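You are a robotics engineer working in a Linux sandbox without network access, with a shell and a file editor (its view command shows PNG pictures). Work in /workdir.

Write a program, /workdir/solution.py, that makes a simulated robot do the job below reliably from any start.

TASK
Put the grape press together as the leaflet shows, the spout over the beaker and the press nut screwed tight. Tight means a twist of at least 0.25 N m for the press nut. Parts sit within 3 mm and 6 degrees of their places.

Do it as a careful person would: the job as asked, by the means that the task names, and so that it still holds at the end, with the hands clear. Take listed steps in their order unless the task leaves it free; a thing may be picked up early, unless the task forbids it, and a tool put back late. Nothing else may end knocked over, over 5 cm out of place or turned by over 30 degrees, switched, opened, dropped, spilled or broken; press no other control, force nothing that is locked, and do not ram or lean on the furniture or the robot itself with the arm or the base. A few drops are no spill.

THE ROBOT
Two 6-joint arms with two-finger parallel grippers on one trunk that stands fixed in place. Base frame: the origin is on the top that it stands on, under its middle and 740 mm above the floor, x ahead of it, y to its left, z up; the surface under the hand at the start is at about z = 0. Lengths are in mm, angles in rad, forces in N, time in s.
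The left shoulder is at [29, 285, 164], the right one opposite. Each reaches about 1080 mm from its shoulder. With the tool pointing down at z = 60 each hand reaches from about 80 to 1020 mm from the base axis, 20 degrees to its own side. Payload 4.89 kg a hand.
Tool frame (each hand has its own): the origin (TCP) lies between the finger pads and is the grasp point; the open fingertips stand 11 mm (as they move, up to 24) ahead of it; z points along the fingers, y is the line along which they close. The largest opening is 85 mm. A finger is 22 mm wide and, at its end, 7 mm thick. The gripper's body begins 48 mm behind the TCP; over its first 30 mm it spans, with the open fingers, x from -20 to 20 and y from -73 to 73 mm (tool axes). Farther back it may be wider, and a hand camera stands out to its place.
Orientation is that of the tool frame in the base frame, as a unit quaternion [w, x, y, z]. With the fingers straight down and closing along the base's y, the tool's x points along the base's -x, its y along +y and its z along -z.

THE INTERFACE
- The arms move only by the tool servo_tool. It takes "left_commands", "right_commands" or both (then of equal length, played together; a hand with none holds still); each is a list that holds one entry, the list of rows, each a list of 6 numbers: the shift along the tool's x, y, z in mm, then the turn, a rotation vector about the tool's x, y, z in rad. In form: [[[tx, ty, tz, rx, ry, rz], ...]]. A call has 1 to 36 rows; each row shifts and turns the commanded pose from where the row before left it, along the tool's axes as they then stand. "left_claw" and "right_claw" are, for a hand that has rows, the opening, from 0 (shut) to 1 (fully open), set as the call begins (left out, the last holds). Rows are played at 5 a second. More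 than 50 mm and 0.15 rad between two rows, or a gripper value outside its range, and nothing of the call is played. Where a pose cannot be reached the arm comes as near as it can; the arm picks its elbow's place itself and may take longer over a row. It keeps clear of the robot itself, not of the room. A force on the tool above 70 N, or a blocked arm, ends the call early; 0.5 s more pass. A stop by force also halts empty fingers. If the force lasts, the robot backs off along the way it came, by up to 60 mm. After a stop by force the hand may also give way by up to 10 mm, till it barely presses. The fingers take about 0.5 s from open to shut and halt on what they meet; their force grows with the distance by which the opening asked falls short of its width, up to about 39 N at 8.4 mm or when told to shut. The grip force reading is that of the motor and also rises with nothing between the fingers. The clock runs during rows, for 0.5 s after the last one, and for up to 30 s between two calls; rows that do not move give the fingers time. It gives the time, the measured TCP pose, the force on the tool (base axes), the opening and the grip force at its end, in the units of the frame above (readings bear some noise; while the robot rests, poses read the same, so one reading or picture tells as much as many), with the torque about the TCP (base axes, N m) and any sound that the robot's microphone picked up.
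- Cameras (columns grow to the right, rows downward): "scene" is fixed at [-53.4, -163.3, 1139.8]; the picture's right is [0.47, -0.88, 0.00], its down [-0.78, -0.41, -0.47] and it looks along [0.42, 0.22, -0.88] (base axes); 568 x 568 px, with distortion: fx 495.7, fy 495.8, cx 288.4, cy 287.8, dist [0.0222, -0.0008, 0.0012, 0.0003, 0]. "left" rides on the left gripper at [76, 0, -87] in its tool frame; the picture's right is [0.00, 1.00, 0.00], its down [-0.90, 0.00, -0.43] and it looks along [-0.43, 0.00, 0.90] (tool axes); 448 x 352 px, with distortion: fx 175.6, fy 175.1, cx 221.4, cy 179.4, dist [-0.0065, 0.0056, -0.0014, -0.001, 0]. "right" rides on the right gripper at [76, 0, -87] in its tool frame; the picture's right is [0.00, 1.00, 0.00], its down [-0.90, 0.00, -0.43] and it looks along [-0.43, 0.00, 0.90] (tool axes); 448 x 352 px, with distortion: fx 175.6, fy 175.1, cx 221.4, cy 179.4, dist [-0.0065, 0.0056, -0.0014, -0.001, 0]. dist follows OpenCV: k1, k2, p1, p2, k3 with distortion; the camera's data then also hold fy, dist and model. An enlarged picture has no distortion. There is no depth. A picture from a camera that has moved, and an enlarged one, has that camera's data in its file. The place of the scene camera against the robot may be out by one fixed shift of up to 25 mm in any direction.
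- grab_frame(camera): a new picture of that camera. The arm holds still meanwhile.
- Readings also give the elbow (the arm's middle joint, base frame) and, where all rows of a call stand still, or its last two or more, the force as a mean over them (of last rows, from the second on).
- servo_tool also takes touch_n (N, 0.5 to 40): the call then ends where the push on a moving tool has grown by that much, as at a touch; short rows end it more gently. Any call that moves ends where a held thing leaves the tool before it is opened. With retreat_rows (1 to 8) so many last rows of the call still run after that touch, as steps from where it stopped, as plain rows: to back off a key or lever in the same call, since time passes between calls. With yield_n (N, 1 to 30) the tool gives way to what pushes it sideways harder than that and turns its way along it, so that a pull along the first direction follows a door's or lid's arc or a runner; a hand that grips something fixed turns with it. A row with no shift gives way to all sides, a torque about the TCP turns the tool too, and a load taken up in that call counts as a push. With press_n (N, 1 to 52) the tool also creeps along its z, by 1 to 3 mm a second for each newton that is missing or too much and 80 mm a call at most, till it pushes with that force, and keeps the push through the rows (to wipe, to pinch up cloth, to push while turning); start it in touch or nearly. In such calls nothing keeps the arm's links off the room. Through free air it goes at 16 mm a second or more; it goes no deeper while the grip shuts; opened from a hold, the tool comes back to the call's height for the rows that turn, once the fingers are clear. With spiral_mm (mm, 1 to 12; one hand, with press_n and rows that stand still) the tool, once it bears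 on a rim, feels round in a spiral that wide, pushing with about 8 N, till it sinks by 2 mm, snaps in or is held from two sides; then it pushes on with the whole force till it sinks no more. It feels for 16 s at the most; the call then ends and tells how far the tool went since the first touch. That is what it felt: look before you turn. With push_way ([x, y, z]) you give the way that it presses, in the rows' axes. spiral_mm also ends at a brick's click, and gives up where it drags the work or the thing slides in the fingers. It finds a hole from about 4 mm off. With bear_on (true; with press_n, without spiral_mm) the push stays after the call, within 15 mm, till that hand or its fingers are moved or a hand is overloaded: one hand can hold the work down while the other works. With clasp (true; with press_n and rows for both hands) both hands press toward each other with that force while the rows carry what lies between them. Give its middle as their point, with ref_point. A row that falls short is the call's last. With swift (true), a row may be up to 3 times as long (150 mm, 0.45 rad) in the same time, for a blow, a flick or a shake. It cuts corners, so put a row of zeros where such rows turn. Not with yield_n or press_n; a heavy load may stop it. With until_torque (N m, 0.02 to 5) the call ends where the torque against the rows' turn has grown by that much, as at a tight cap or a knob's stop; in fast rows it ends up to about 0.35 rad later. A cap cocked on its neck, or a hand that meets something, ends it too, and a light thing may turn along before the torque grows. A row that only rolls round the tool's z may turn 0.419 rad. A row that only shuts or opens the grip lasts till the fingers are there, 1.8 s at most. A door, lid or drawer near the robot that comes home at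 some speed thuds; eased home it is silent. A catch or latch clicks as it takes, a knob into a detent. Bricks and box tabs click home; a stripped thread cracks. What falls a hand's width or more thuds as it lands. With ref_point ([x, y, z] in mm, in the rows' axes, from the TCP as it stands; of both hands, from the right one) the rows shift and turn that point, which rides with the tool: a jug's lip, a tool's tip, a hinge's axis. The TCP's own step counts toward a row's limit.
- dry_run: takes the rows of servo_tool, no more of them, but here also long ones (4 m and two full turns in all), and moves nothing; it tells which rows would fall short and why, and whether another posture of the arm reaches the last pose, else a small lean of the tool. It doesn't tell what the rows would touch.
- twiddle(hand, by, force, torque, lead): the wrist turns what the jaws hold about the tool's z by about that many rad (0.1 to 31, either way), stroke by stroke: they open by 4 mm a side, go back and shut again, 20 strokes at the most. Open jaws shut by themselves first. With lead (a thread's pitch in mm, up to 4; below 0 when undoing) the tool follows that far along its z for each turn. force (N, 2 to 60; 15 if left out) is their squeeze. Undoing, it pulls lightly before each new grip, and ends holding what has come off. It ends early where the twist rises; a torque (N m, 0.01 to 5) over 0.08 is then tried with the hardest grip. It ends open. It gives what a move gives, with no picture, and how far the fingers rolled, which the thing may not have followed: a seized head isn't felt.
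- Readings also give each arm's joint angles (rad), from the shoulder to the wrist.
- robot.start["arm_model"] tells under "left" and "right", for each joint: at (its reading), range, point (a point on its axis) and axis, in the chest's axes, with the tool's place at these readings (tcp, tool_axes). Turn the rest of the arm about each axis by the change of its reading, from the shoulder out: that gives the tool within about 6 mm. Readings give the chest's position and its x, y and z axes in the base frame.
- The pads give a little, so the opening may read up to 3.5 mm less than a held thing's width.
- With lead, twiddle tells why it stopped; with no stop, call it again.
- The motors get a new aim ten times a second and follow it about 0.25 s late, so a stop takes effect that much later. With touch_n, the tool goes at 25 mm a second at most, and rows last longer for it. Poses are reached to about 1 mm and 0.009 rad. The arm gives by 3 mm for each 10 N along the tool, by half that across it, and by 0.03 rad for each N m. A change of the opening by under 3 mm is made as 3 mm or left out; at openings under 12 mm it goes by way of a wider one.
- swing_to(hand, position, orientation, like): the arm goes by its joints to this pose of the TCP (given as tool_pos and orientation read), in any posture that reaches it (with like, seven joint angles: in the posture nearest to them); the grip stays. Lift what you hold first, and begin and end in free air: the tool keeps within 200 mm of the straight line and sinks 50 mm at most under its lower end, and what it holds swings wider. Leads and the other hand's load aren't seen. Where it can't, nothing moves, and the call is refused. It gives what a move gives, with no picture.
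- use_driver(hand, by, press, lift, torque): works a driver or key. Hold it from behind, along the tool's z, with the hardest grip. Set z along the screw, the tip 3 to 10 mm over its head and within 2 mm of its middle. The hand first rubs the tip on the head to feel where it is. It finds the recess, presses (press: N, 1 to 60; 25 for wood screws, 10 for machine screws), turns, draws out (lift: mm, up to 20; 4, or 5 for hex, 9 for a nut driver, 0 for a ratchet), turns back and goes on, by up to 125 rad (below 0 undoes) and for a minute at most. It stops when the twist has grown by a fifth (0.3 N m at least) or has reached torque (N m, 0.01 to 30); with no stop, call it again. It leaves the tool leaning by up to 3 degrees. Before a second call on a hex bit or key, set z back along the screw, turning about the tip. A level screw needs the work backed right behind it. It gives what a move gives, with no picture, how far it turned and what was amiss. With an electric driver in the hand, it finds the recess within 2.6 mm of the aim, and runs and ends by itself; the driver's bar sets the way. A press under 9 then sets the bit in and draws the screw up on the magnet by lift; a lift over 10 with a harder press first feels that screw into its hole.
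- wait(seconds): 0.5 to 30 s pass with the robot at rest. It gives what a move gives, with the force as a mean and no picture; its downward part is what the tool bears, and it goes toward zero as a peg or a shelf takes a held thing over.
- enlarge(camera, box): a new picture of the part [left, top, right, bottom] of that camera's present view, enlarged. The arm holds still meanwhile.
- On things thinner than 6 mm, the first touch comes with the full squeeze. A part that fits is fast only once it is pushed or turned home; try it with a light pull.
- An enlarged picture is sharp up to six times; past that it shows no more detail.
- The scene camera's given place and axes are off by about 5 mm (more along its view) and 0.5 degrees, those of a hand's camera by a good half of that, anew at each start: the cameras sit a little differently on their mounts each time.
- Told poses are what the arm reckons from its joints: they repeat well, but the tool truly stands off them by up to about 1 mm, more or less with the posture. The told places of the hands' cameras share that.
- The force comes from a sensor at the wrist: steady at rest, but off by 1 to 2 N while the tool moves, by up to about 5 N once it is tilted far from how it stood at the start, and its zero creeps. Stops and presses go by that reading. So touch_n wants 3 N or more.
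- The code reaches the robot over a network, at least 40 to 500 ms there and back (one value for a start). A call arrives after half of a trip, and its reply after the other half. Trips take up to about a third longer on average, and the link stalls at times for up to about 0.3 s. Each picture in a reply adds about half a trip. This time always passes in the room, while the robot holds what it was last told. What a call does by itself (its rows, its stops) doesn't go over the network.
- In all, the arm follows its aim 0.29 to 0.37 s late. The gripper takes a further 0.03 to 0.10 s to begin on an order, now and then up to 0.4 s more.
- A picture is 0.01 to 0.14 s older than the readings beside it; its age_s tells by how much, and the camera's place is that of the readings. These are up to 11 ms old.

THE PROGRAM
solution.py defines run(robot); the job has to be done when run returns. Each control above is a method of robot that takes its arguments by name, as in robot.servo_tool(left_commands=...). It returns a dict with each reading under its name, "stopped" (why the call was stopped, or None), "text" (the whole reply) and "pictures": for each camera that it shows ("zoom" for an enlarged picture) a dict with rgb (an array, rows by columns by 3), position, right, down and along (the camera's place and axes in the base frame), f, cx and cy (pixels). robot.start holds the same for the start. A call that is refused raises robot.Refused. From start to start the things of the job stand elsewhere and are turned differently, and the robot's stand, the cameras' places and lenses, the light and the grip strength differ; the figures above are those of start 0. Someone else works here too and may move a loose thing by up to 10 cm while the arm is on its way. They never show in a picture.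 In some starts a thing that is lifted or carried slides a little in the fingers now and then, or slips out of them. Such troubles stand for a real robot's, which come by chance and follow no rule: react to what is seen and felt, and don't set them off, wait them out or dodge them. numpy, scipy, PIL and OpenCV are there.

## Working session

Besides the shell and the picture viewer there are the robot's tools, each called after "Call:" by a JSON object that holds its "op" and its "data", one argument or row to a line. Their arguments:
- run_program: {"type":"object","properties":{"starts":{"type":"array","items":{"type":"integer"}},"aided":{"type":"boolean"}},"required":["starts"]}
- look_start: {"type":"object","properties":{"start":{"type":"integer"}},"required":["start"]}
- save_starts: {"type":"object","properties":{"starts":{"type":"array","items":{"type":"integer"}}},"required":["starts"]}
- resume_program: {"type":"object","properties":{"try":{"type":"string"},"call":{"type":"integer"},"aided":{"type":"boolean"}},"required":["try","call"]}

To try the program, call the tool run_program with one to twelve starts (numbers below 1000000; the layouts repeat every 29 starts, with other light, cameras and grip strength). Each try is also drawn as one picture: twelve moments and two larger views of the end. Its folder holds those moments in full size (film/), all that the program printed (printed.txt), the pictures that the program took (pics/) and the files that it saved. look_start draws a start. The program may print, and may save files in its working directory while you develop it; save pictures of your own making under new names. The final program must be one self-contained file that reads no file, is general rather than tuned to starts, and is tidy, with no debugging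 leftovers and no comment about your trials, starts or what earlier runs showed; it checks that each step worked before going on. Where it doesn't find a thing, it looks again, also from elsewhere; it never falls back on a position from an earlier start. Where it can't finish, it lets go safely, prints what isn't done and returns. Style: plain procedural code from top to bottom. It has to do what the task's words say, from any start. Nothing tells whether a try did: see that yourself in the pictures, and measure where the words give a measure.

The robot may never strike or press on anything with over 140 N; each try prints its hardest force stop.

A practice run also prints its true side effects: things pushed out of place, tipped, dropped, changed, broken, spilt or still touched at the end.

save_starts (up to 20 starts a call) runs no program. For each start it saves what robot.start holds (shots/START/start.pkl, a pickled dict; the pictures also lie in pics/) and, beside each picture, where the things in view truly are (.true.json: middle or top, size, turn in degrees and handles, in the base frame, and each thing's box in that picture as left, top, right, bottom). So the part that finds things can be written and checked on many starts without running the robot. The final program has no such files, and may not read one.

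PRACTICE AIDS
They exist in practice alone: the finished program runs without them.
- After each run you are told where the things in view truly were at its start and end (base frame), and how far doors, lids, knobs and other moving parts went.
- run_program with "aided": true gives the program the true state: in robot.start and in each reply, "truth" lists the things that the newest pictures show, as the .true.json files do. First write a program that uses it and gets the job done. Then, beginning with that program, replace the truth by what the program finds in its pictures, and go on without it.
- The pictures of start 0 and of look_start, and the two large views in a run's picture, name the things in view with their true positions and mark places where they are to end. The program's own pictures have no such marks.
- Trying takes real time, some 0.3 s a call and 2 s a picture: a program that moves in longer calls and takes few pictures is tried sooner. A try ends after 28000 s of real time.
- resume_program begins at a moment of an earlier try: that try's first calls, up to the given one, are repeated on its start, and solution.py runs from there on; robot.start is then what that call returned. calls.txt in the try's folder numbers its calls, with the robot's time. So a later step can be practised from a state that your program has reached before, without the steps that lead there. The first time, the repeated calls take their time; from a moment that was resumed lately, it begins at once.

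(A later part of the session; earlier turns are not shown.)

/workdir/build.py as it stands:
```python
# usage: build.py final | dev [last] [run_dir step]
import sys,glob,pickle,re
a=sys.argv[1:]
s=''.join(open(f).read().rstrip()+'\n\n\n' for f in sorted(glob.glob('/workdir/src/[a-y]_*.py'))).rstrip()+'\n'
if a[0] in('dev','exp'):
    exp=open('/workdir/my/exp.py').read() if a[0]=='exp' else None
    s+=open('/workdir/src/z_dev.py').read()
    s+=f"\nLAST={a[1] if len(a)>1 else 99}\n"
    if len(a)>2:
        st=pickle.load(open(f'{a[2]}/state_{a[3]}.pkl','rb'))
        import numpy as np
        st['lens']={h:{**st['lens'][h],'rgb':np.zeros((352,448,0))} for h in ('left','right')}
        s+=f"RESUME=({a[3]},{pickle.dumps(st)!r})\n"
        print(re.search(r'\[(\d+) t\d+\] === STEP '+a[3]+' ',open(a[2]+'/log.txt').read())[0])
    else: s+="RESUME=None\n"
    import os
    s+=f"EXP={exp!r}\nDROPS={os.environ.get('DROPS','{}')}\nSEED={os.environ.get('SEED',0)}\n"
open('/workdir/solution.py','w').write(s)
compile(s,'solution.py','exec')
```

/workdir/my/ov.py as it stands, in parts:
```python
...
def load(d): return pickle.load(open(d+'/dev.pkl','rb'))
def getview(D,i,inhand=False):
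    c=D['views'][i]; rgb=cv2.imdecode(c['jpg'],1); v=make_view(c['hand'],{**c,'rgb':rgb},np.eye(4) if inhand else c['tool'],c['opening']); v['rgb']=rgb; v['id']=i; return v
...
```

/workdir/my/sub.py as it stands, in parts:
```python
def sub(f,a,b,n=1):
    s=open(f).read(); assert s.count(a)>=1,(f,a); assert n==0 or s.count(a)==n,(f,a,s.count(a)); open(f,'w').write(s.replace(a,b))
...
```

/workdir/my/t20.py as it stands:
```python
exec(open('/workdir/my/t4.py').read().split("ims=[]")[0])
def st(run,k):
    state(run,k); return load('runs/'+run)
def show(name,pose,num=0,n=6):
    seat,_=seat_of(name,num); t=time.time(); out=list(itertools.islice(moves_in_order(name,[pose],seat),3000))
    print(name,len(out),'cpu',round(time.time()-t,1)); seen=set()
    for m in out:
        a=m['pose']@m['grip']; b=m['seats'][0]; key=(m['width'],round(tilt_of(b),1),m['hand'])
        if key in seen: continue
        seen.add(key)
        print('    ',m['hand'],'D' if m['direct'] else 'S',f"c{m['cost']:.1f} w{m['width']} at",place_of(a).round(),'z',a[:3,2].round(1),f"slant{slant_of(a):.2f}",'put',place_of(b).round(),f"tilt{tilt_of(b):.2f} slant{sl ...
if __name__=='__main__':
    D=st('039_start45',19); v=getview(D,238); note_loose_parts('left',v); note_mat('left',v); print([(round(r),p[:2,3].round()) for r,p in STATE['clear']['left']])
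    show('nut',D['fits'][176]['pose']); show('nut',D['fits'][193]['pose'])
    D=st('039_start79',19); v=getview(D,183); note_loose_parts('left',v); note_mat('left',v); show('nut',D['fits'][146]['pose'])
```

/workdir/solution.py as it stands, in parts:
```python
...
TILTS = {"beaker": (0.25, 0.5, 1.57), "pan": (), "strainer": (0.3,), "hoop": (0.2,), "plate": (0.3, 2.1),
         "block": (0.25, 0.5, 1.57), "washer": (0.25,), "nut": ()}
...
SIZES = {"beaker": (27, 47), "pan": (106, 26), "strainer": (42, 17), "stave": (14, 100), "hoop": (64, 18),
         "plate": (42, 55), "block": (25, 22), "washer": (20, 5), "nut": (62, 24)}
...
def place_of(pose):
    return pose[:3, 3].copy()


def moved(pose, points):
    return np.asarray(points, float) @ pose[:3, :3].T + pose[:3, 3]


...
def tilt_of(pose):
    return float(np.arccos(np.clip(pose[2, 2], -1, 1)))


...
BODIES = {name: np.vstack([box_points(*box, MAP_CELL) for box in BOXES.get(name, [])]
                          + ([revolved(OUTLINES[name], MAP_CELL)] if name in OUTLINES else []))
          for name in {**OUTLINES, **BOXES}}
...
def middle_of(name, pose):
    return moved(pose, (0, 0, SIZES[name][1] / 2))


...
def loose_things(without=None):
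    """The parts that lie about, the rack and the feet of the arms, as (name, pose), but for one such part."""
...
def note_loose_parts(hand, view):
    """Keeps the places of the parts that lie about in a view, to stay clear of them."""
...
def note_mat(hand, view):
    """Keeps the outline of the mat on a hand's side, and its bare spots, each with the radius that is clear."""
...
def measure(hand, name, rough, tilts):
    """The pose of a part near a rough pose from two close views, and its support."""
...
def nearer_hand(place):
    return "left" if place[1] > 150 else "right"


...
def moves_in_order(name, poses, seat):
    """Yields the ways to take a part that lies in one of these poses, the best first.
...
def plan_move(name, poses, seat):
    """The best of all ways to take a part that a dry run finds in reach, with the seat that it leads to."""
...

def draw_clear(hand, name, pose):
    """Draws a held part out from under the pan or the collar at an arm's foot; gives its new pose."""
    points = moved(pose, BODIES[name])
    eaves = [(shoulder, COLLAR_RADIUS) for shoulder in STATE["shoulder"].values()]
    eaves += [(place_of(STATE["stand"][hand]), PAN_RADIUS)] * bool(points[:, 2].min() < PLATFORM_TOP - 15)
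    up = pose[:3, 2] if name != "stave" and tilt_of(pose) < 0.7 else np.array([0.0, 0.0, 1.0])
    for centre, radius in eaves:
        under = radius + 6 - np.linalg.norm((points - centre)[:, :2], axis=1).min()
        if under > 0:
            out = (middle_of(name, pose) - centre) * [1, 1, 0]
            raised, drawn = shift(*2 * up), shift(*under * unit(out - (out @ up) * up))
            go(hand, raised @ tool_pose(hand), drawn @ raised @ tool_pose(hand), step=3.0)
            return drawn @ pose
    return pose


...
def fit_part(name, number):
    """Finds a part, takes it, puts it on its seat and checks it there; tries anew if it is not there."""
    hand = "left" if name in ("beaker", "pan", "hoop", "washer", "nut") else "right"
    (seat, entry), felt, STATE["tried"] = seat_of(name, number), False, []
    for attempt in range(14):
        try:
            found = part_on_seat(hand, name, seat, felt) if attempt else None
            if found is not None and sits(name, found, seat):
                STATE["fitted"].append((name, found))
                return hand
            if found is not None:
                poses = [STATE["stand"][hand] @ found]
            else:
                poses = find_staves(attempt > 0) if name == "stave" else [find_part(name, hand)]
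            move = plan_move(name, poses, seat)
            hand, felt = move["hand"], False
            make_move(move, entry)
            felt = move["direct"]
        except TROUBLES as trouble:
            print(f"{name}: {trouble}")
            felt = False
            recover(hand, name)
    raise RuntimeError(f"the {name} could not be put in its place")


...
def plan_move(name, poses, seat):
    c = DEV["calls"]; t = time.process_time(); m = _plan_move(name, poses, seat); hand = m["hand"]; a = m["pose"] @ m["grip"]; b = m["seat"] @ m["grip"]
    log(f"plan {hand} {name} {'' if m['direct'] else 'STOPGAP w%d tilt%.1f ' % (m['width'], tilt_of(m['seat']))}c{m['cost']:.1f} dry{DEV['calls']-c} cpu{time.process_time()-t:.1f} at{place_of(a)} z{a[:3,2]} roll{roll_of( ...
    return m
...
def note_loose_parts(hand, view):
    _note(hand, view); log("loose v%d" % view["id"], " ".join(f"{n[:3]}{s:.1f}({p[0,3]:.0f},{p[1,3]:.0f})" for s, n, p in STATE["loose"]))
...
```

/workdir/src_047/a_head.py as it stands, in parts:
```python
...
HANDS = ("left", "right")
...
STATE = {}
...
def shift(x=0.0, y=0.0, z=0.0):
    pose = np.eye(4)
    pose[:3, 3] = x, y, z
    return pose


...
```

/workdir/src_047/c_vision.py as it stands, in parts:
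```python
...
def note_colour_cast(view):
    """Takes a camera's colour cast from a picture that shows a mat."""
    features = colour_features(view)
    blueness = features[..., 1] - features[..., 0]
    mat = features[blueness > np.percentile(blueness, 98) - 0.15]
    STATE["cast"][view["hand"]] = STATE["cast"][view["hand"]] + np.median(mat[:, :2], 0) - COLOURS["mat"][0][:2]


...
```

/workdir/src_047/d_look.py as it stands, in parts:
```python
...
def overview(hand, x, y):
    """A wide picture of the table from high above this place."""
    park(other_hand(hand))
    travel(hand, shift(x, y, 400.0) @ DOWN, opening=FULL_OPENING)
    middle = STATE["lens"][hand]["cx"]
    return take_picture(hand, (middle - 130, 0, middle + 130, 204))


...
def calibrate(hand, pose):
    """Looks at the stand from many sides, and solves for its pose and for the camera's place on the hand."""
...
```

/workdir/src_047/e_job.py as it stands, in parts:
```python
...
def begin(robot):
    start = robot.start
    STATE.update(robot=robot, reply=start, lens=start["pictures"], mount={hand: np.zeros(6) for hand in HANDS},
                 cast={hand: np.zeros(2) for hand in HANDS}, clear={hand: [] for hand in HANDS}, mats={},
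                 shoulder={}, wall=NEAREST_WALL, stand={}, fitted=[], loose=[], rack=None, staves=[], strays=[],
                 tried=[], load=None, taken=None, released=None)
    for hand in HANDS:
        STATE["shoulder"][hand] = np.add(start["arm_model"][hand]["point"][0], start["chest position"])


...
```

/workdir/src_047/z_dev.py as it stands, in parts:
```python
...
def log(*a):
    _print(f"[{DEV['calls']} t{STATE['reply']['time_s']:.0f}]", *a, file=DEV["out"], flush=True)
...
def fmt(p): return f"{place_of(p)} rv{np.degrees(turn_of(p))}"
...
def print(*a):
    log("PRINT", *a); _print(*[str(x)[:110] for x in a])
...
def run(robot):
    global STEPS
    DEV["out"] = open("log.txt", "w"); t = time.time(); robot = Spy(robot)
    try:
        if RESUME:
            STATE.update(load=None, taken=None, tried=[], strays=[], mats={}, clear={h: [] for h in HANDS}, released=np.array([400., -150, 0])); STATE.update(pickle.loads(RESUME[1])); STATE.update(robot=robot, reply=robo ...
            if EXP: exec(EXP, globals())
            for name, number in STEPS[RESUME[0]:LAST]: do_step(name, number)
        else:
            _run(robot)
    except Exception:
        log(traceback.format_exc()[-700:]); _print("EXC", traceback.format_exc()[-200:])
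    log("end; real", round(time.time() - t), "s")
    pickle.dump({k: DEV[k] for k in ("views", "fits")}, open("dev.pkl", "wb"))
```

```bash
cd /workdir && python3 - <<'E'
import pickle,os,shutil
st=pickle.load(open('runs/039_start60/state_18.pkl','rb'))
s=pickle.load(open('shots/118/start.pkl','rb'))
import numpy as np
st['lens']=s['pictures']
st['shoulder']={h:np.add(s["arm_model"][h]["point"][0], s["chest position"]) for h in ('left','right')}
st['mount']={h:np.zeros(6) for h in ('left','right')}
print(st['shoulder'])
os.makedirs('my/s118',exist_ok=True)
pickle.dump(st,open('my/s118/state_18.pkl','wb'))
open('my/s118/log.txt','w').write('[650 t1147] === STEP 18 washer 0\n')
E
cat > my/exp.py <<'E'
_ref = refine
def refine(name, pose, views, loose, reaches=(8, 5, 3, 3), others=(), calibrate=False):
    return _ref(name, pose, views, loose, reaches, others, calibrate=True)
for h in HANDS:
    calibrate(h, STATE["stand"][h]); log(h, fmt(STATE["stand"][h]), STATE["mount"][h] * [1, 1, 1, 1000, 1000, 1000])
refine = _ref
note_colour_cast(overview("right", 370, -330)); note_colour_cast(overview("left", 370, 330))
STATE["released"] = np.array([334., 207, 300])
E
python3 build.py exp 99 my/s118 18
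```

```text
{'left': array([ 60. , 420.1, 164. ]), 'right': array([  60. , -419.9,  164. ])}
[650 t1147] === STEP 18 
```

Call:
{"op": "resume_program", "data": {
  "try": "045_start118",
  "call": 652
}}

```text
start 118: the program ran to its end; ended at 3513 s after 1616 calls; force stops 0; side effects: none; picture: runs/049_start118/film.png
truly, at the start (base frame, mm): press stand middle [347.0, 87.0, 112.0], turned -92.0 degrees; juice pan middle [442.0, 415.0, 27.0], turned -3.0 degrees; top hoop middle [247.0, 486.0, 23.0], turned -87.0 degrees; enamel beaker middle [495.0, 274.0, 38.0], turned 103.0 degrees; thrust washer middle [247.0, 336.0, 25.0], turned -93.0 degrees; stave middle [442.0, -120.0, 64.0], turned -100.0 degrees; stave middle [432.0, -175.0, 64.0], turned -100.0 degrees; stave middle [422.0, -230.0, 64.0], turned -100.0 degrees; stave middle [412.0, -285.0, 64.0], turned -100.0 degrees; stave middle [402.0, -340.0, 64.0], turned -100.0 degrees; stave middle [496.0, -129.0, 64.0], turned -100.0 degrees; stave middle [486.0, -184.0, 64.0], turned -100.0 degrees; stave middle [476.0, -240.0, 64.0], turned -100.0 degrees; stave middle [466.0, -295.0, 64.0], turned -100.0 degrees; stave middle [456.0, -350.0, 64.0], turned -100.0 degrees; strainer disc middle [358.0, -138.0, 23.0], turned -79.0 degrees
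truly, at the end (base frame, mm): press stand middle [347.0, 87.0, 112.0], turned -92.0 degrees; juice pan middle [372.0, 85.0, 87.0], turned -92.0 degrees; top hoop middle [386.0, 85.0, 173.0], turned -110.0 degrees; enamel beaker middle [261.0, 90.0, 39.0], turned 103.0 degrees; thrust washer middle [334.0, 207.0, 19.0], turned 117.0 degrees; stave middle [345.0, 117.0, 129.0], turned -128.0 degrees; stave middle [372.0, 134.0, 129.0], turned -163.0 degrees; stave middle [404.0, 134.0, 129.0], turned 159.0 degrees; stave middle [430.0, 114.0, 129.0], turned -56.0 degrees; stave middle [438.0, 83.0, 129.0], turned -92.0 degrees; stave middle [428.0, 53.0, 129.0], turned -128.0 degrees; stave middle [401.0, 35.0, 129.0], turned -164.0 degrees; stave middle [369.0, 36.0, 129.0], turned 160.0 degrees; stave middle [343.0, 56.0, 129.0], turned -56.0 degrees; stave middle [334.0, 87.0, 129.0], turned -92.0 degrees; strainer disc middle [387.0, 85.0, 92.0], turned -4.0 degrees
washer: neither hand can take it
washer: neither hand can take it
washer: neither hand can take it
washer: neither hand can take it
washer: neither hand can take it
washer: the washer was not found
washer: neither hand can take it
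washer: neither hand can take it
washer: neither hand can take it
washer: neither hand can take it
washer: neither hand can take it
washer: neither hand can take it
washer: neither hand can take it
washer: neither hand can take it
EXC  return _fit_part(name, number)
  File "solution.py", line 1949, in fit_part
    raise RuntimeError(f"the {name} could not be put in its place")
RuntimeError: the washer could not be put in its place
```

```bash
cd /workdir && cp final_047.py solution.py && grep -v "settle\|sight\|loose" runs/049_start118/log.txt | cut -c1-150 | awk '/washer v\[[0-9]+, /||/PRINT/||/left \[/||/right \[/' | head -40; cat my/t21.py; cat my/mv.py | head -40
```

```text
[18 t1174] left [386.1  85.5   0. ] rv[ 0.   0.  -2.2] [ 2.1  0.9  0.6 -2.  -3.2 -1. ]
[37 t1214] right [386.8  85.3   0. ] rv[ 0.  -0.1 -2.3] [ 1.2  1.  -0.2 -4.6 -2.4  0.6]
[53 t1234] fit#1 washer v[21, 22] s0.07 [357.1 226.2   8.3] tilt4.1 d[ 0.  -0.  -1.3] rv[ -0.3  -0.1 -65.3]
[65 t1249] fit#3 washer v[26, 27] s0.30 [791.  332.6  29.1] tilt11.0 d[ 0.1 -0.1  0.6] rv[-0.6 -0.8  0. ]
[85 t1276] fit#5 washer v[34, 35] s0.28 [795.4 190.9  29.4] tilt11.4 d[-1.5 -1.5  2.2] rv[0.3 8.4 2.6]
[91 t1283] fit#7 washer v[36, 37] s0.11 [357.9 227.4   4. ] tilt6.4 d[ 0.1 -0.2 -8.6] rv[ -0.2  -1.5 -68.3]
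[115 t1314] fit#14 washer v[43, 44] s0.23 [ 434.8 -197.7    7.5] tilt12.2 d[ 2.6 -0.2  5.4] rv[ 1.  5. 29.]
[124 t1330] fit#16 washer v[46, 47] s0.64 [333.4 209.6  18.3] tilt67.9 d[1.2 6.6 3.4] rv[ 2.1 -0.5  0.1]
[124 t1330] PRINT washer: neither hand can take it
[133 t1342] fit#18 washer v[48, 50] s0.15 [387.7  87.  200.7] tilt0.1 d[-1.3 -1.7  1.7] rv[ 0.1  0.1 -0. ]
[141 t1351] fit#20 washer v[52, 53] s0.14 [356.7 227.3  13.7] tilt5.6 d[-0.1  0.  -1.5] rv[-0.1  1.3  0.4]
[151 t1363] fit#22 washer v[56, 57] s0.21 [357.4 225.5  15. ] tilt6.1 d[0.1 0.  2.2] rv[  2.1  -0.  -92.7]
[163 t1379] fit#24 washer v[61, 62] s0.31 [790.9 331.6  26.2] tilt11.9 d[-0.9  0.   3.4] rv[ 2.1  8.7 60.6]
[186 t1412] fit#27 washer v[70, 71] s0.18 [356.4 223.9  13.5] tilt3.7 d[ 0.1 -0.1 -0.3] rv[-0.9 -0.8 -0.1]
[212 t1455] fit#34 washer v[77, 78] s0.25 [ 429.9 -221.5    3.1] tilt9.6 d[6.8 5.9 4.4] rv[12.7 10.9 50.8]
[221 t1470] fit#36 washer v[80, 81] s0.59 [333.8 209.9  19.7] tilt67.8 d[-0.8  4.2  2. ] rv[-0.4  0.1  0. ]
[221 t1470] PRINT washer: neither hand can take it
[230 t1482] fit#38 washer v[82, 84] s0.21 [386.4  84.8 202.9] tilt1.0 d[-0.1  0.6  3.9] rv[0.2 1.  0. ]
[238 t1491] fit#40 washer v[86, 87] s0.19 [356.4 227.1  17.4] tilt5.8 d[ 0.  -0.  -3.5] rv[-0.4 -0.   0.2]
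[248 t1504] fit#42 washer v[90, 91] s0.17 [357.1 225.8  14.7] tilt5.4 d[0.1 0.  6.7] rv[  1.    0.6 -90.8]
[274 t1540] fit#44 washer v[101, 102] s0.29 [789.9 332.5  29. ] tilt14.7 d[-1.9 -0.6  0.1] rv[-6.1 11.  86.1]
[280 t1546] fit#46 washer v[103, 104] s0.10 [357.1 227.3  13.4] tilt5.1 d[-0.   0.   5.9] rv[  1.6   2.  147.8]
[286 t1554] fit#48 washer v[105, 106] s0.28 [794.1 191.3  28.1] tilt9.6 d[0.1 2.4 8. ] rv[-11.8  15.6  30.5]
[317 t1599] fit#55 washer v[115, 116] s0.32 [330.8 223.7  16.3] tilt73.6 d[-0.1 -2.1 -0.5] rv[-0.9  0.2  0.1]
[343 t1639] fit#57 washer v[126, 127] s0.56 [334.8 210.2   9.1] tilt68.8 d[ 0.1 -1.  -0.3] rv[ 3.1  0.1 -6.4]
[343 t1639] PRINT washer: neither hand can take it
[351 t1650] fit#59 washer v[128, 130] s0.16 [389.9  87.7 198.5] tilt0.3 d[-3.6 -2.4 -0.6] rv[ 0.3  0.2 -0. ]
[359 t1659] fit#61 washer v[132, 133] s0.10 [357.4 228.1   3.1] tilt5.3 d[  0.1  -0.1 -12.6] rv[-0.7  0.1  2.8]
[369 t1672] fit#63 washer v[136, 137] s0.14 [357.9 225.3  11.1] tilt4.5 d[-0.2  0.1 -0.3] rv[-0.2 -0.2  0.1]
[381 t1690] fit#65 washer v[141, 142] s0.27 [791.9 332.5  16.7] tilt7.3 d[-2.  -3.2 13.9] rv[-12.9   9.6  27.2]
[401 t1718] fit#67 washer v[149, 150] s0.24 [796.  191.4  25.8] tilt10.5 d[-1.8 -2.6  0.1] rv[ -5.2   7.4 -26.9]
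[407 t1725] fit#69 washer v[151, 152] s0.18 [357.3 225.5  16.4] tilt7.0 d[0.  0.1 1.9] rv[  1.6   0.3 -59.8]
[428 t1755] fit#75 washer v[157, 158] s0.27 [ 432.3 -205.     6.7] tilt15.3 d[ 6.1 -0.1  4.9] rv[ 5.9  2.  -0.1]
[444 t1778] fit#78 washer v[163, 164] s0.39 [330.8 224.1  15.3] tilt72.1 d[-0.1 -3.7 -0.2] rv[-3.6 -0.5 -1.1]
[470 t1817] fit#80 washer v[174, 175] s0.31 [805.4 296.7  13.4] tilt87.2 d[-1.   0.   0.9] rv[ 6.3 -1.  -0. ]
[476 t1827] fit#82 washer v[176, 177] s0.61 [334.  209.4  18.7] tilt68.0 d[0.9 7.5 3.5] rv[ 2.5 -0.2 -2.3]
[476 t1827] PRINT washer: neither hand can take it
[485 t1839] fit#84 washer v[178, 180] s0.23 [385.9  85.1 202.7] tilt1.4 d[0.4 0.3 3.7] rv[1.5 0.2 0. ]
[493 t1848] fit#86 washer v[182, 183] s0.16 [356.9 227.3  12.2] tilt7.7 d[ 0.6 -3.7 -3.4] rv[  -2.9  -32.7 -146.6]
[503 t1862] fit#88 washer v[186, 187] s0.24 [357.2 225.8  14.5] tilt5.7 d[0.  0.  0.5] rv[ 1.7  0.2 -0.3]
exec(open('/workdir/my/t20.py').read().rsplit("if __name__",1)[0])
D=st('041_start112',19); v=getview(D,267); note_loose_parts('left',v); note_mat('left',v)
for k in (208,214):
    pose=D['fits'][k]['pose']; t=time.time(); M=sorted([m for h in HANDS for m in nudges_for(h,'nut',pose)],key=lambda m:m['cost']); print(len(M),time.time()-t, middle_of('nut',pose))
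    for m in M[:5]:
        a=m['pose']@m['grip']; print(m['hand'],round(m['cost'],1),place_of(a).round(),a[:3,2].round(1),a[:3,1].round(1),'->',middle_of('nut',m['seats'][0]).round())
# usage: mv.py prefix cols scale start:item ... (item = fit id or vN)
import sys
exec(open('/workdir/my/ov.py').read().split("if __name__")[0])
ims=[]; cache={}
for a in sys.argv[4:]:
    s,it=a.split(':'); d=f'/workdir/runs/{sys.argv[1]}_start{s}'
    if d not in cache: cache={d:load(d)}
    D=cache[d]
    for it in it.split(','):
      if it[0]=='v':
        im=getview(D,int(it[1:]))['rgb']; cv2.putText(im,f'{s} {it}',(4,16),0,0.55,(255,255,0),1,cv2.LINE_AA); ims.append(im); continue
      F,vs=fitviews(D,int(it))
      ims+=[overlay(v,F['name'],F['pose'],F['others'],txt=f"{s} #{it} v{v['id']} {F['name']} {F['score']:.2f}") for v in vs]
sheet(ims,int(sys.argv[2]),float(sys.argv[3]))
```

```bash
cd /workdir && python3 my/mv.py 049 3 1.3 118:16,36,55 && cat my/t20.py | head -30; grep -n "def height_map" -A62 src/*.py | cut -d- -f3- ; grep "loose v" runs/049_start118/log.txt | head -14 | cut -c1-100
```

```text
exec(open('/workdir/my/t4.py').read().split("ims=[]")[0])
def st(run,k):
    state(run,k); return load('runs/'+run)
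def show(name,pose,num=0,n=6):
    seat,_=seat_of(name,num); t=time.time(); out=list(itertools.islice(moves_in_order(name,[pose],seat),3000))
    print(name,len(out),'cpu',round(time.time()-t,1)); seen=set()
    for m in out:
        a=m['pose']@m['grip']; b=m['seats'][0]; key=(m['width'],round(tilt_of(b),1),m['hand'])
        if key in seen: continue
        seen.add(key)
        print('    ',m['hand'],'D' if m['direct'] else 'S',f"c{m['cost']:.1f} w{m['width']} at",place_of(a).round(),'z',a[:3,2].round(1),f"slant{slant_of(a):.2f}",'put',place_of(b).round(),f"tilt{tilt_of(b):.2f} slant{slant_of(b@m['grip']):.2f}",len(m['seats']))
if __name__=='__main__':
    D=st('039_start45',19); v=getview(D,238); note_loose_parts('left',v); note_mat('left',v); print([(round(r),p[:2,3].round()) for r,p in STATE['clear']['left']])
    show('nut',D['fits'][176]['pose']); show('nut',D['fits'][193]['pose'])
    D=st('039_start79',19); v=getview(D,183); note_loose_parts('left',v); note_mat('left',v); show('nut',D['fits'][146]['pose'])
src/b_motion.py:236:def height_map(things):
    heights = np.full(MAP_SIZE, -100.0, np.float32)
    for name, pose in things:
        points = moved(pose, BODIES[name])
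        np.maximum.at(heights, cells(points), points[:, 2].astype(np.float32))
    return heights


def ground_map(level):
    """The heights of the mats, and this level around them."""
    heights = np.full(MAP_SIZE, min(level, MAT_TOP), np.float32)
    for corners in STATE["mats"].values():
        cv2.fillConvexPoly(heights, np.transpose(cells(corners)[::-1]).astype(np.int32), MAT_TOP)
    return heights


def widened(heights, margin):
    size = 1 + 2 * int(margin / MAP_CELL)
    return cv2.dilate(heights, cv2.getStructuringElement(cv2.MORPH_ELLIPSE, (size, size)))


def margin_maps(heights, ground):
    """For each of MARGINS, the heights that the hand should stay above, with the cost of not doing so."""
    return [(np.maximum(widened(heights, beside) + above, ground + above if above <= 2 else -100), cost)
            for beside, above, cost in MARGINS]


def arch_over(levels):
    """The indices of the corners of the lowest arch over these levels."""
    corners = []
    for index, level in enumerate(levels):
        while len(corners) > 1:
            if levels[corners[-1]] > np.interp(corners[-1], [corners[-2], index], [levels[corners[-2]], level]) + 1:
                break
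            corners.pop()
        corners.append(index)
    return corners


def route(hand, start, end, load=None):
    """Poses that lead over the things on the table; load is a held part's name and its pose in the tool frame.

    Where the elbow would swing into the wall, the way bows out ahead.
    """
    def level_for(pose):
        points = hand_points(hand, pose, held)
        tops = np.maximum(heights[cells(points)], UNKNOWN_TOP * (points[:, 0] > depth))
        sag = 0.15 * np.linalg.norm(points[:, :2] - pose[:2, 3], axis=1)
        return pose[2, 3] + (tops + 20 + sag - points[:, 2]).max()

    known = hand in STATE["stand"]
    heights = height_map(fitted_parts(STATE["stand"][hand]) + loose_things() if known else [])
    heights = np.maximum(widened(heights, 30), 100 if known else 280)
    held = np.vstack([finger_points(FULL_OPENING), *([moved(load[1], BODIES[load[0]][::7])] if load else [])])
    depth = max(WORK_DEPTH, start[0, 3] + 20) if load else WORK_DEPTH
    swing = abs(roll_of(hand, end) - roll_of(hand, start)) + length(end[:3, 2] - start[:3, 2])
    line = [start, *blend(hand, start, end, 1 + int(max(length((end - start)[:2, 3]) / 20, 8 * swing)))]
    ways = []
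    for bow in (0, 40, 80, 120):
        poses = [shift(bow * np.sin(angle)) @ pose for angle, pose in zip(np.linspace(0, np.pi, len(line)), line)]
        levels = [level_for(pose) for pose in poses]
        levels[0], levels[-1] = max(levels[0], start[2, 3]), max(levels[-1], end[2, 3])
        corners = arch_over(levels)
[43 t1223] loose v18 nut2.5(355,223)
[45 t1226] loose v19 nut2.9(356,225)
[47 t1228] loose v20 nut2.6(355,225)
[55 t1238] loose v23 nut3.0(354,225)
[57 t1241] loose v24 nut1.7(355,224)
[59 t1244] loose v25 nut1.7(355,224) was1.2(825,334)
[68 t1254] loose v28 nut1.7(355,224) was1.2(825,334)
[70 t1256] loose v29 nut1.7(355,224) was1.2(825,334)
[72 t1259] loose v30 nut1.7(355,224) was1.2(825,334)
[74 t1262] loose v31 nut1.7(355,224) was1.2(825,334)
[76 t1265] loose v32 nut1.7(355,224) was1.2(825,334)
[78 t1268] loose v33 nut1.7(355,224) was1.2(825,334)
[118 t1320] loose v45 nut2.6(354,223) was1.2(825,334)
[135 t1345] loose v51 nut2.3(356,225) was1.2(825,334)
```

View /workdir/my/v.png

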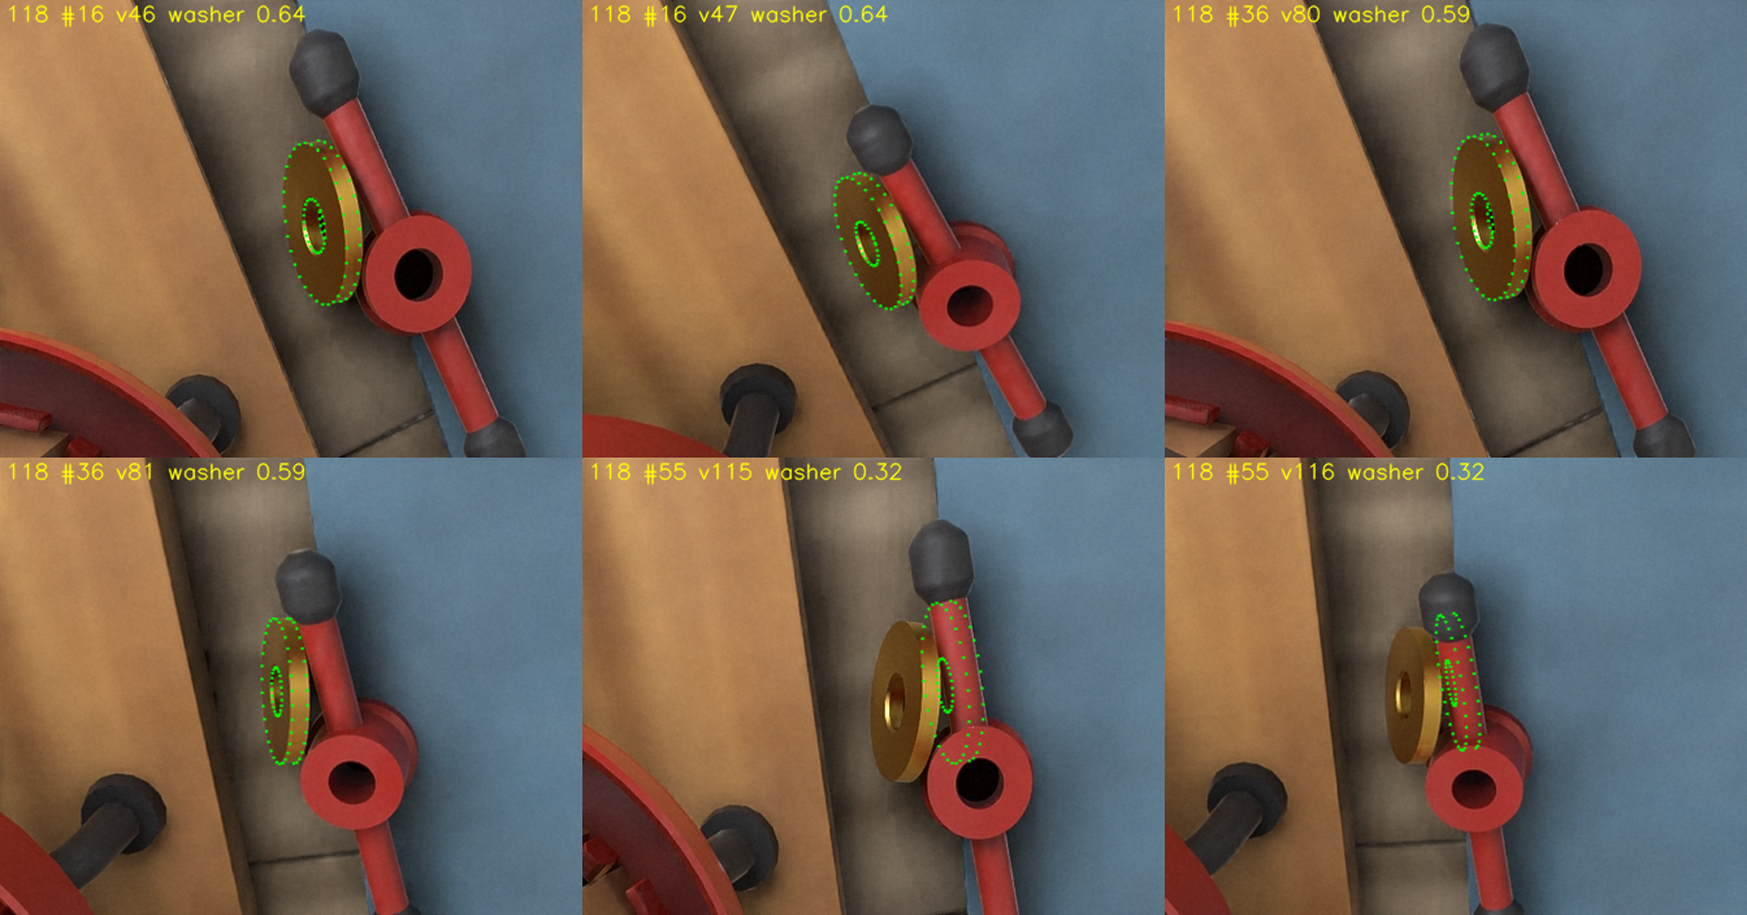

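```bash
cd /workdir && grep -n "def loose_things" -B8 -A10 src/*.py | cut -d- -f3- ; sed -n 1,25p my/t4.py | cut -c1-220; cat my/sub.py
```

```text
def same_thing(thing, other):
    """Whether two things, each as (name, pose), are sightings of one part."""
    limit = 12 if "stave" in (thing[0], other[0]) else 45 if thing[0] == other[0] else 28
    return length(middle_of(*thing) - middle_of(*other)) < limit


src/b_motion.py:223:def loose_things(without=None):
    """The parts that lie about, the rack and the feet of the arms, as (name, pose), but for one such part."""
    things = [(name, shift(z=6) @ pose) for _, name, pose in STATE["loose"]]
    things += [("stave", pose) for pose in STATE["staves"] + STATE["strays"]]
    things = [thing for thing in things if without is None or not same_thing(thing, without)]
    things += [("collar", shift(*shoulder[:2])) for shoulder in STATE["shoulder"].values()]
    return things + ([] if STATE["rack"] is None else [("bars", STATE["rack"])])


def cells(points):
    return tuple(np.clip((points[:, :2] - MAP_CORNER) / MAP_CELL, 0, np.subtract(MAP_SIZE, 1)).astype(int).T)
exec(open('/workdir/my/ov.py').read().split("if __name__")[0])
import time
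def state(run,k):
    STATE.clear(); STATE.update(load=None,taken=None,vacated=[],tried=[]); STATE.update(pickle.load(open(f'runs/{run}/state_{k}.pkl','rb')))
ims=[]
for run,k,ids,slots in (('033_start83',12,(100,101,103),[9]),('033_start83',12,(101,104,105),[9]),('033_start100',13,(106,107,109),[]),('033_start86',7,(117,118,119),[3,4,6,7,8,9])):
    D=load('runs/'+run); state(run,k); views=[getview(D,i) for i in ids]
    rack=[F for F in D['fits'] if F['name']=='bars' and F['views'][0]<=ids[-1] and F['score']>0.6][-1]['pose']
    things=fitted_parts(STATE['stand']['right'])+[('bars',rack)]
    for v in views: add_clues(v,things)
    sl=[rack@shift(x,y,50) for x,y in RACK_PLACES]
    print('slots',np.array([stave_scores(views,np.array([place_of(s@shift(z=-50)@turn(a,b)@shift(z=50)) for a in (-.03,0,.03) for b in(-.02,0,.02)]),np.array([(s@turn(a,b))[:3,:3] for a in (-.03,0,.03) for b in(-.02,0,.0
    things+=[('stave',rack@shift(*RACK_PLACES[i])) for i in slots]
    t=time.time(); R=stray_staves(views,things)
    print(run,round(time.time()-t,1),[(round(s,2),moved(p,(0,0,50)).round(),round(np.degrees(tilt_of(p)))) for s,p in R])
    ims+=[overlay(v,'stave',R[0][1],things,txt=f"{run} v{v['id']} {R[0][0]:.2f}") for v in views]
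sheet(ims,3,0.8)
def sub(f,a,b,n=1):
    s=open(f).read(); assert s.count(a)>=1,(f,a); assert n==0 or s.count(a)==n,(f,a,s.count(a)); open(f,'w').write(s.replace(a,b))
def between(f,a,b,new):
    s=open(f).read(); i=s.index(a); j=s.index(b,i) if b else len(s); open(f,'w').write(s[:i]+new+s[j:])
A,B,C,D,J,Z=['/workdir/src/'+n+'.py' for n in ('a_head','b_motion','c_vision','d_look','e_job','z_dev')]
```

```bash
cd /workdir && python3 - <<'E'
exec(open('my/sub.py').read())
sub(J,'''def draw_clear(hand, name, pose):''','''def next_move(name, poses, seat):
    """The move that takes a part or, where there is none, one that sets aside the loose part that crowds it."""
    try:
        return plan_move(name, poses, seat)
    except RuntimeError:
        others = [thing for thing in loose_things((name, poses[0])) if thing[0] in TILTS]
        middle = middle_of(name, poses[0])
        gaps = [np.linalg.norm(moved(pose, BODIES[other]) - middle, axis=1).min() for other, pose in others]
        if min(gaps, default=np.inf) > SIZES[name][0] + 30:
            raise
        other, rough = others[np.argmin(gaps)]
        pose, score = measure(nearer_hand(place_of(rough)), other, rough, TILTS[other])
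        if score < 0.55:
            raise
    STATE["loose"].append((1.0, name, poses[0]))
    return plan_move(other, [pose], None)


def draw_clear(hand, name, pose):''')
sub(J,'''            move = plan_move(name, poses, seat)
''','''            move = next_move(name, poses, seat)
''')
E
cat > my/t22.py <<'E'
exec(open('/workdir/my/t20.py').read().rsplit("if __name__",1)[0])
D=st('049_start118',18); v=getview(D,45); note_loose_parts('left',v); note_mat('left',v)
print([(n,place_of(p).round()) for _,n,p in STATE['loose']])
w=D['fits'][16]['pose']; print(middle_of('washer',w),[ (n,middle_of(n,p).round()) for n,p in loose_things(('washer',w))])
nut=[p for _,n,p in STATE['loose'] if n=='nut'][0]
STATE['loose'].append((1.0,'washer',w)); print([n for n,_ in loose_things(('nut',nut))])
for m in itertools.islice(moves_in_order('nut',[nut],None),5):
    a=m['pose']@m['grip']; print(m['hand'],round(m['cost'],1),m['width'],place_of(a).round(),a[:3,2].round(1),'->',middle_of('nut',m['seats'][0]).round(),round(tilt_of(m['seats'][0]),2))
E
python3 build.py exp 99 my/s118 18; python3 my/t22.py; cp final_047.py solution.py
```

```text
[650 t1147] === STEP 18 
[('nut', array([354., 223.,  14.]))]Traceback (most recent call last):
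  File "/workdir/my/t22.py", line 4, in <module>
    w=D['fits'][16]['pose']; print(middle_of('washer',w),[ (n,middle_of(n,p).round()) for n,p in loose_things(('washer',w))])
                                                              ~~~~~~~~~^^^^^
  File "<string>", line 432, in middle_of
KeyError: 'collar'
```

```bash
cd /workdir && sed -i "s/(n,middle_of(n,p).round())/n/" my/t22.py && grep -n "def middle_of" -A3 src/*.py && python3 my/t22.py
```

```text
src/b_motion.py:209:def middle_of(name, pose):
src/b_motion.py-210-    return moved(pose, (0, 0, SIZES[name][1] / 2))
src/b_motion.py-211-
src/b_motion.py-212-
[('nut', array([354., 223.,  14.]))]
[332.87 207.34  19.27] ['nut', 'collar', 'collar', 'bars']
['collar', 'collar', 'bars']
left 10.3 10 [328. 232.  45.] [-0.3 -0.6 -0.8] -> [404. 347.  31.] 0.35
left 10.7 10 [386. 236.  46.] [ 0.  -0.6 -0.8] -> [386. 383.  31.] 0.35
left 11.0 10 [392. 236.  45.] [-0.3 -0.6 -0.8] -> [364. 339.  31.] 0.35
left 11.5 10 [317. 221.  47.] [ 0.4  0.  -0.9] -> [404. 347.  26.] 0.0
left 11.7 10 [317. 221.  47.] [ 0.4  0.  -0.9] -> [404. 347.  26.] 0.0
```

```bash
cd /workdir && python3 - <<'E'
exec(open('my/sub.py').read())
sub(J,'''    STATE["loose"].append((1.0, name, poses[0]))
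''','''    STATE["crowded"] = [(name, poses[0])]
''')
sub(J,'''that crowds it."""
    try:''','''that crowds it."""
    STATE["crowded"] = []
    try:''')
sub(J,'''                 tried=[], load=None,''','''                 crowded=[], tried=[], load=None,''')
sub(B,'''    things += [("collar", shift(*shoulder[:2])) for shoulder in STATE["shoulder"].values()]
''','''    things += STATE["crowded"] + [("collar", shift(*shoulder[:2])) for shoulder in STATE["shoulder"].values()]
''')
sub(Z,'STATE.update(load=None, taken=None, tried=[],','STATE.update(crowded=[], load=None, taken=None, tried=[],')
sub('my/t4.py','STATE.update(load=None,','STATE.update(crowded=[],load=None,')
sub('my/t22.py',"STATE['loose'].append((1.0,'washer',w))","STATE['crowded']=[('washer',w)]")
E
python3 my/t22.py; python3 build.py exp 99 my/s118 18
```

```text
[('nut', array([354., 223.,  14.]))]
[332.87 207.34  19.27] ['nut', 'collar', 'collar', 'bars']
['washer', 'collar', 'collar', 'bars']
left 10.7 10 [386. 236.  46.] [ 0.  -0.6 -0.8] -> [386. 383.  31.] 0.35
left 11.0 10 [392. 236.  45.] [-0.3 -0.6 -0.8] -> [364. 339.  31.] 0.35
right 12.9 10 [386. 236.  46.] [ 0.  -0.6 -0.8] -> [404. 347.  31.] 0.35
right 13.0 10 [386. 236.  46.] [ 0.  -0.6 -0.8] -> [364. 339.  31.] 0.35
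left 13.8 10 [386. 236.  46.] [ 0.  -0.6 -0.8] -> [404. 347.  31.] 0.35
[650 t1147] === STEP 18 
```

Call:
{"op": "resume_program", "data": {
  "try": "045_start118",
  "call": 652
}}

```text
start 118: the program ran to its end; ended at 4333 s after 1946 calls; force stops 0; side effects: none; picture: runs/050_start118/film.png
truly, at the start (base frame, mm): press stand middle [347.0, 87.0, 112.0], turned -92.0 degrees; juice pan middle [442.0, 415.0, 27.0], turned -3.0 degrees; top hoop middle [247.0, 486.0, 23.0], turned -87.0 degrees; enamel beaker middle [495.0, 274.0, 38.0], turned 103.0 degrees; thrust washer middle [247.0, 336.0, 25.0], turned -93.0 degrees; stave middle [442.0, -120.0, 64.0], turned -100.0 degrees; stave middle [432.0, -175.0, 64.0], turned -100.0 degrees; stave middle [422.0, -230.0, 64.0], turned -100.0 degrees; stave middle [412.0, -285.0, 64.0], turned -100.0 degrees; stave middle [402.0, -340.0, 64.0], turned -100.0 degrees; stave middle [496.0, -129.0, 64.0], turned -100.0 degrees; stave middle [486.0, -184.0, 64.0], turned -100.0 degrees; stave middle [476.0, -240.0, 64.0], turned -100.0 degrees; stave middle [466.0, -295.0, 64.0], turned -100.0 degrees; stave middle [456.0, -350.0, 64.0], turned -100.0 degrees; strainer disc middle [358.0, -138.0, 23.0], turned -79.0 degrees
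truly, at the end (base frame, mm): press stand middle [347.0, 87.0, 112.0], turned -92.0 degrees; juice pan middle [372.0, 85.0, 87.0], turned -92.0 degrees; top hoop middle [386.0, 84.0, 173.0], turned -110.0 degrees; enamel beaker middle [261.0, 90.0, 39.0], turned 103.0 degrees; thrust washer middle [382.0, 55.0, 132.0], turned -175.0 degrees; stave middle [345.0, 117.0, 129.0], turned -128.0 degrees; stave middle [372.0, 134.0, 129.0], turned -164.0 degrees; stave middle [404.0, 134.0, 129.0], turned 160.0 degrees; stave middle [430.0, 114.0, 129.0], turned -56.0 degrees; stave middle [438.0, 83.0, 129.0], turned -92.0 degrees; stave middle [428.0, 53.0, 129.0], turned -128.0 degrees; stave middle [401.0, 34.0, 129.0], turned -164.0 degrees; stave middle [369.0, 36.0, 129.0], turned 160.0 degrees; stave middle [343.0, 56.0, 129.0], turned -56.0 degrees; stave middle [334.0, 87.0, 129.0], turned -92.0 degrees; strainer disc middle [387.0, 85.0, 92.0], turned -4.0 degrees
washer: the left hand was stopped in row 14 (left hand): the held thing left the tool; the commanded pose is n
washer: the washer was not found
washer: the washer was not found
washer: the washer was not found
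washer: the washer was not found
washer: the washer was not found
washer: the washer was not found
washer: the washer was not found
washer: the washer was not found
washer: the washer was not found
washer: the washer was not found
washer: the washer was not found
washer: the washer was not found
EXC  return _fit_part(name, number)
  File "solution.py", line 1968, in fit_part
    raise RuntimeError(f"the {name} could not be put in its place")
RuntimeError: the washer could not be put in its place
```

```bash
cd /workdir && cp final_047.py solution.py && d=$(ls -d runs/*_start118 | tail -1) && echo $d && grep -v "settle\|sight\|loose\| stand v" $d/log.txt | cut -c1-165 | awk '/washer v\[[0-9]+, .*s0\.[4-9]/||/PRINT/||/plan/||/STEP/||/nut v.*s0\.[7-9]/||/inhand/||/end;/' | head -50
```

```text
runs/050_start118
[42 t1224] === STEP 18 washer 0
[138 t1366] fit#20 washer v[50, 51] s0.40 [333.9 208.3   8.5] tilt74.2 d[ -0.3 -12.1  -2.6] rv[  -2.2 -164.   -64.5]
[146 t1382] fit#22 washer v[53, 54] s0.63 [333.6 209.5  18.9] tilt66.9 d[-0.1 -4.3  2.5] rv[  6.7 162.1  77.8]
[149 t1389] fit#23 nut v[55] s0.86 [354.7 225.8  -0. ] tilt2.8 d[ -2.3   1.  -14. ] rv[2.7 0.8 2.8]
[152 t1397] fit#24 nut v[55, 56] s0.78 [355.1 224.3  14.2] tilt0.8 d[ 0.1 -0.9 14.3] rv[-2.2 -0.2  0.1]
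[154 t1397] plan left nut STOPGAP w10 tilt0.4 c10.4 dry2 cpu0.9 at[386.8 236.9  46.2] z[ 0.  -0.6 -0.8] roll0.2 strain0.1 put[413.5 399.5  53.5] z[ 0.1 -0.2 -1. ] ro
[157 t1416] fit#27 nut v[57] s0.82 [356.3 224.4  14. ] tilt0.6 d[ 1.2  0.1 -0.2] rv[-0.1 -0.2 -0.3]
[187 t1457] fit#31 washer v[62, 63] s0.81 [335.8 213.7  10. ] tilt28.2 d[-0.1  0.3  0.5] rv[ 0.5 -0.2 26.5]
[189 t1457] plan left washer c6.0 dry2 cpu0.2 at[337.  208.7  32.1] z[-0.1 -0.  -1. ] roll1.6 strain0.0 put[380.9  88.7 220.8] z[ 0.4 -0.3 -0.9] roll0.0
[198 t1483] PRINT washer: the left hand was stopped in row 14 (left hand): the held thing left the tool; the commanded pose is now the measured one
[357 t1738] PRINT washer: the washer was not found
[492 t1966] PRINT washer: the washer was not found
[647 t2228] PRINT washer: the washer was not found
[789 t2457] fit#148 washer v[279, 280] s0.40 [268.  118.4  26.2] tilt82.4 d[11.7  0.6  4.2] rv[  0.1 -17.8  -2.1]
[789 t2457] PRINT washer: the washer was not found
[938 t2702] PRINT washer: the washer was not found
[1083 t2941] PRINT washer: the washer was not found
[1216 t3161] PRINT washer: the washer was not found
[1305 t3286] fit#244 washer v[469, 470] s0.40 [787.2 304.5  25.5] tilt75.4 d[ 3.2 -3.5  1.6] rv[-2.8 12.4  3.5]
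[1357 t3383] fit#256 washer v[487, 488] s0.45 [268.7 118.8  25. ] tilt82.8 d[ 6.8 -2.6 -0.8] rv[ 6.5 -0.8 -0.1]
[1364 t3397] PRINT washer: the washer was not found
[1490 t3592] fit#281 washer v[537, 538] s0.41 [257.   62.6  11.9] tilt71.8 d[  2.7 -16.1   0.8] rv[0.4 4.  0.2]
[1513 t3642] PRINT washer: the washer was not found
[1651 t3867] PRINT washer: the washer was not found
[1790 t4087] fit#339 washer v[645, 646] s0.46 [263.   61.   25.3] tilt78.7 d[-6.2 10.   5.1] rv[ 6.7 12.6  4.9]
[1795 t4098] PRINT washer: the washer was not found
[1909 t4255] fit#359 washer v[690, 691] s0.40 [786.7 216.7   5.1] tilt76.8 d[ -3.1 -12.5  -2.4] rv[-1.7 -2.   0. ]
[1945 t4329] PRINT washer: the washer was not found
    for name, number in STEPS[RESUME[0]:LAST]: do_step(name, number)
[1946 t4333] end; real 4523 s
```

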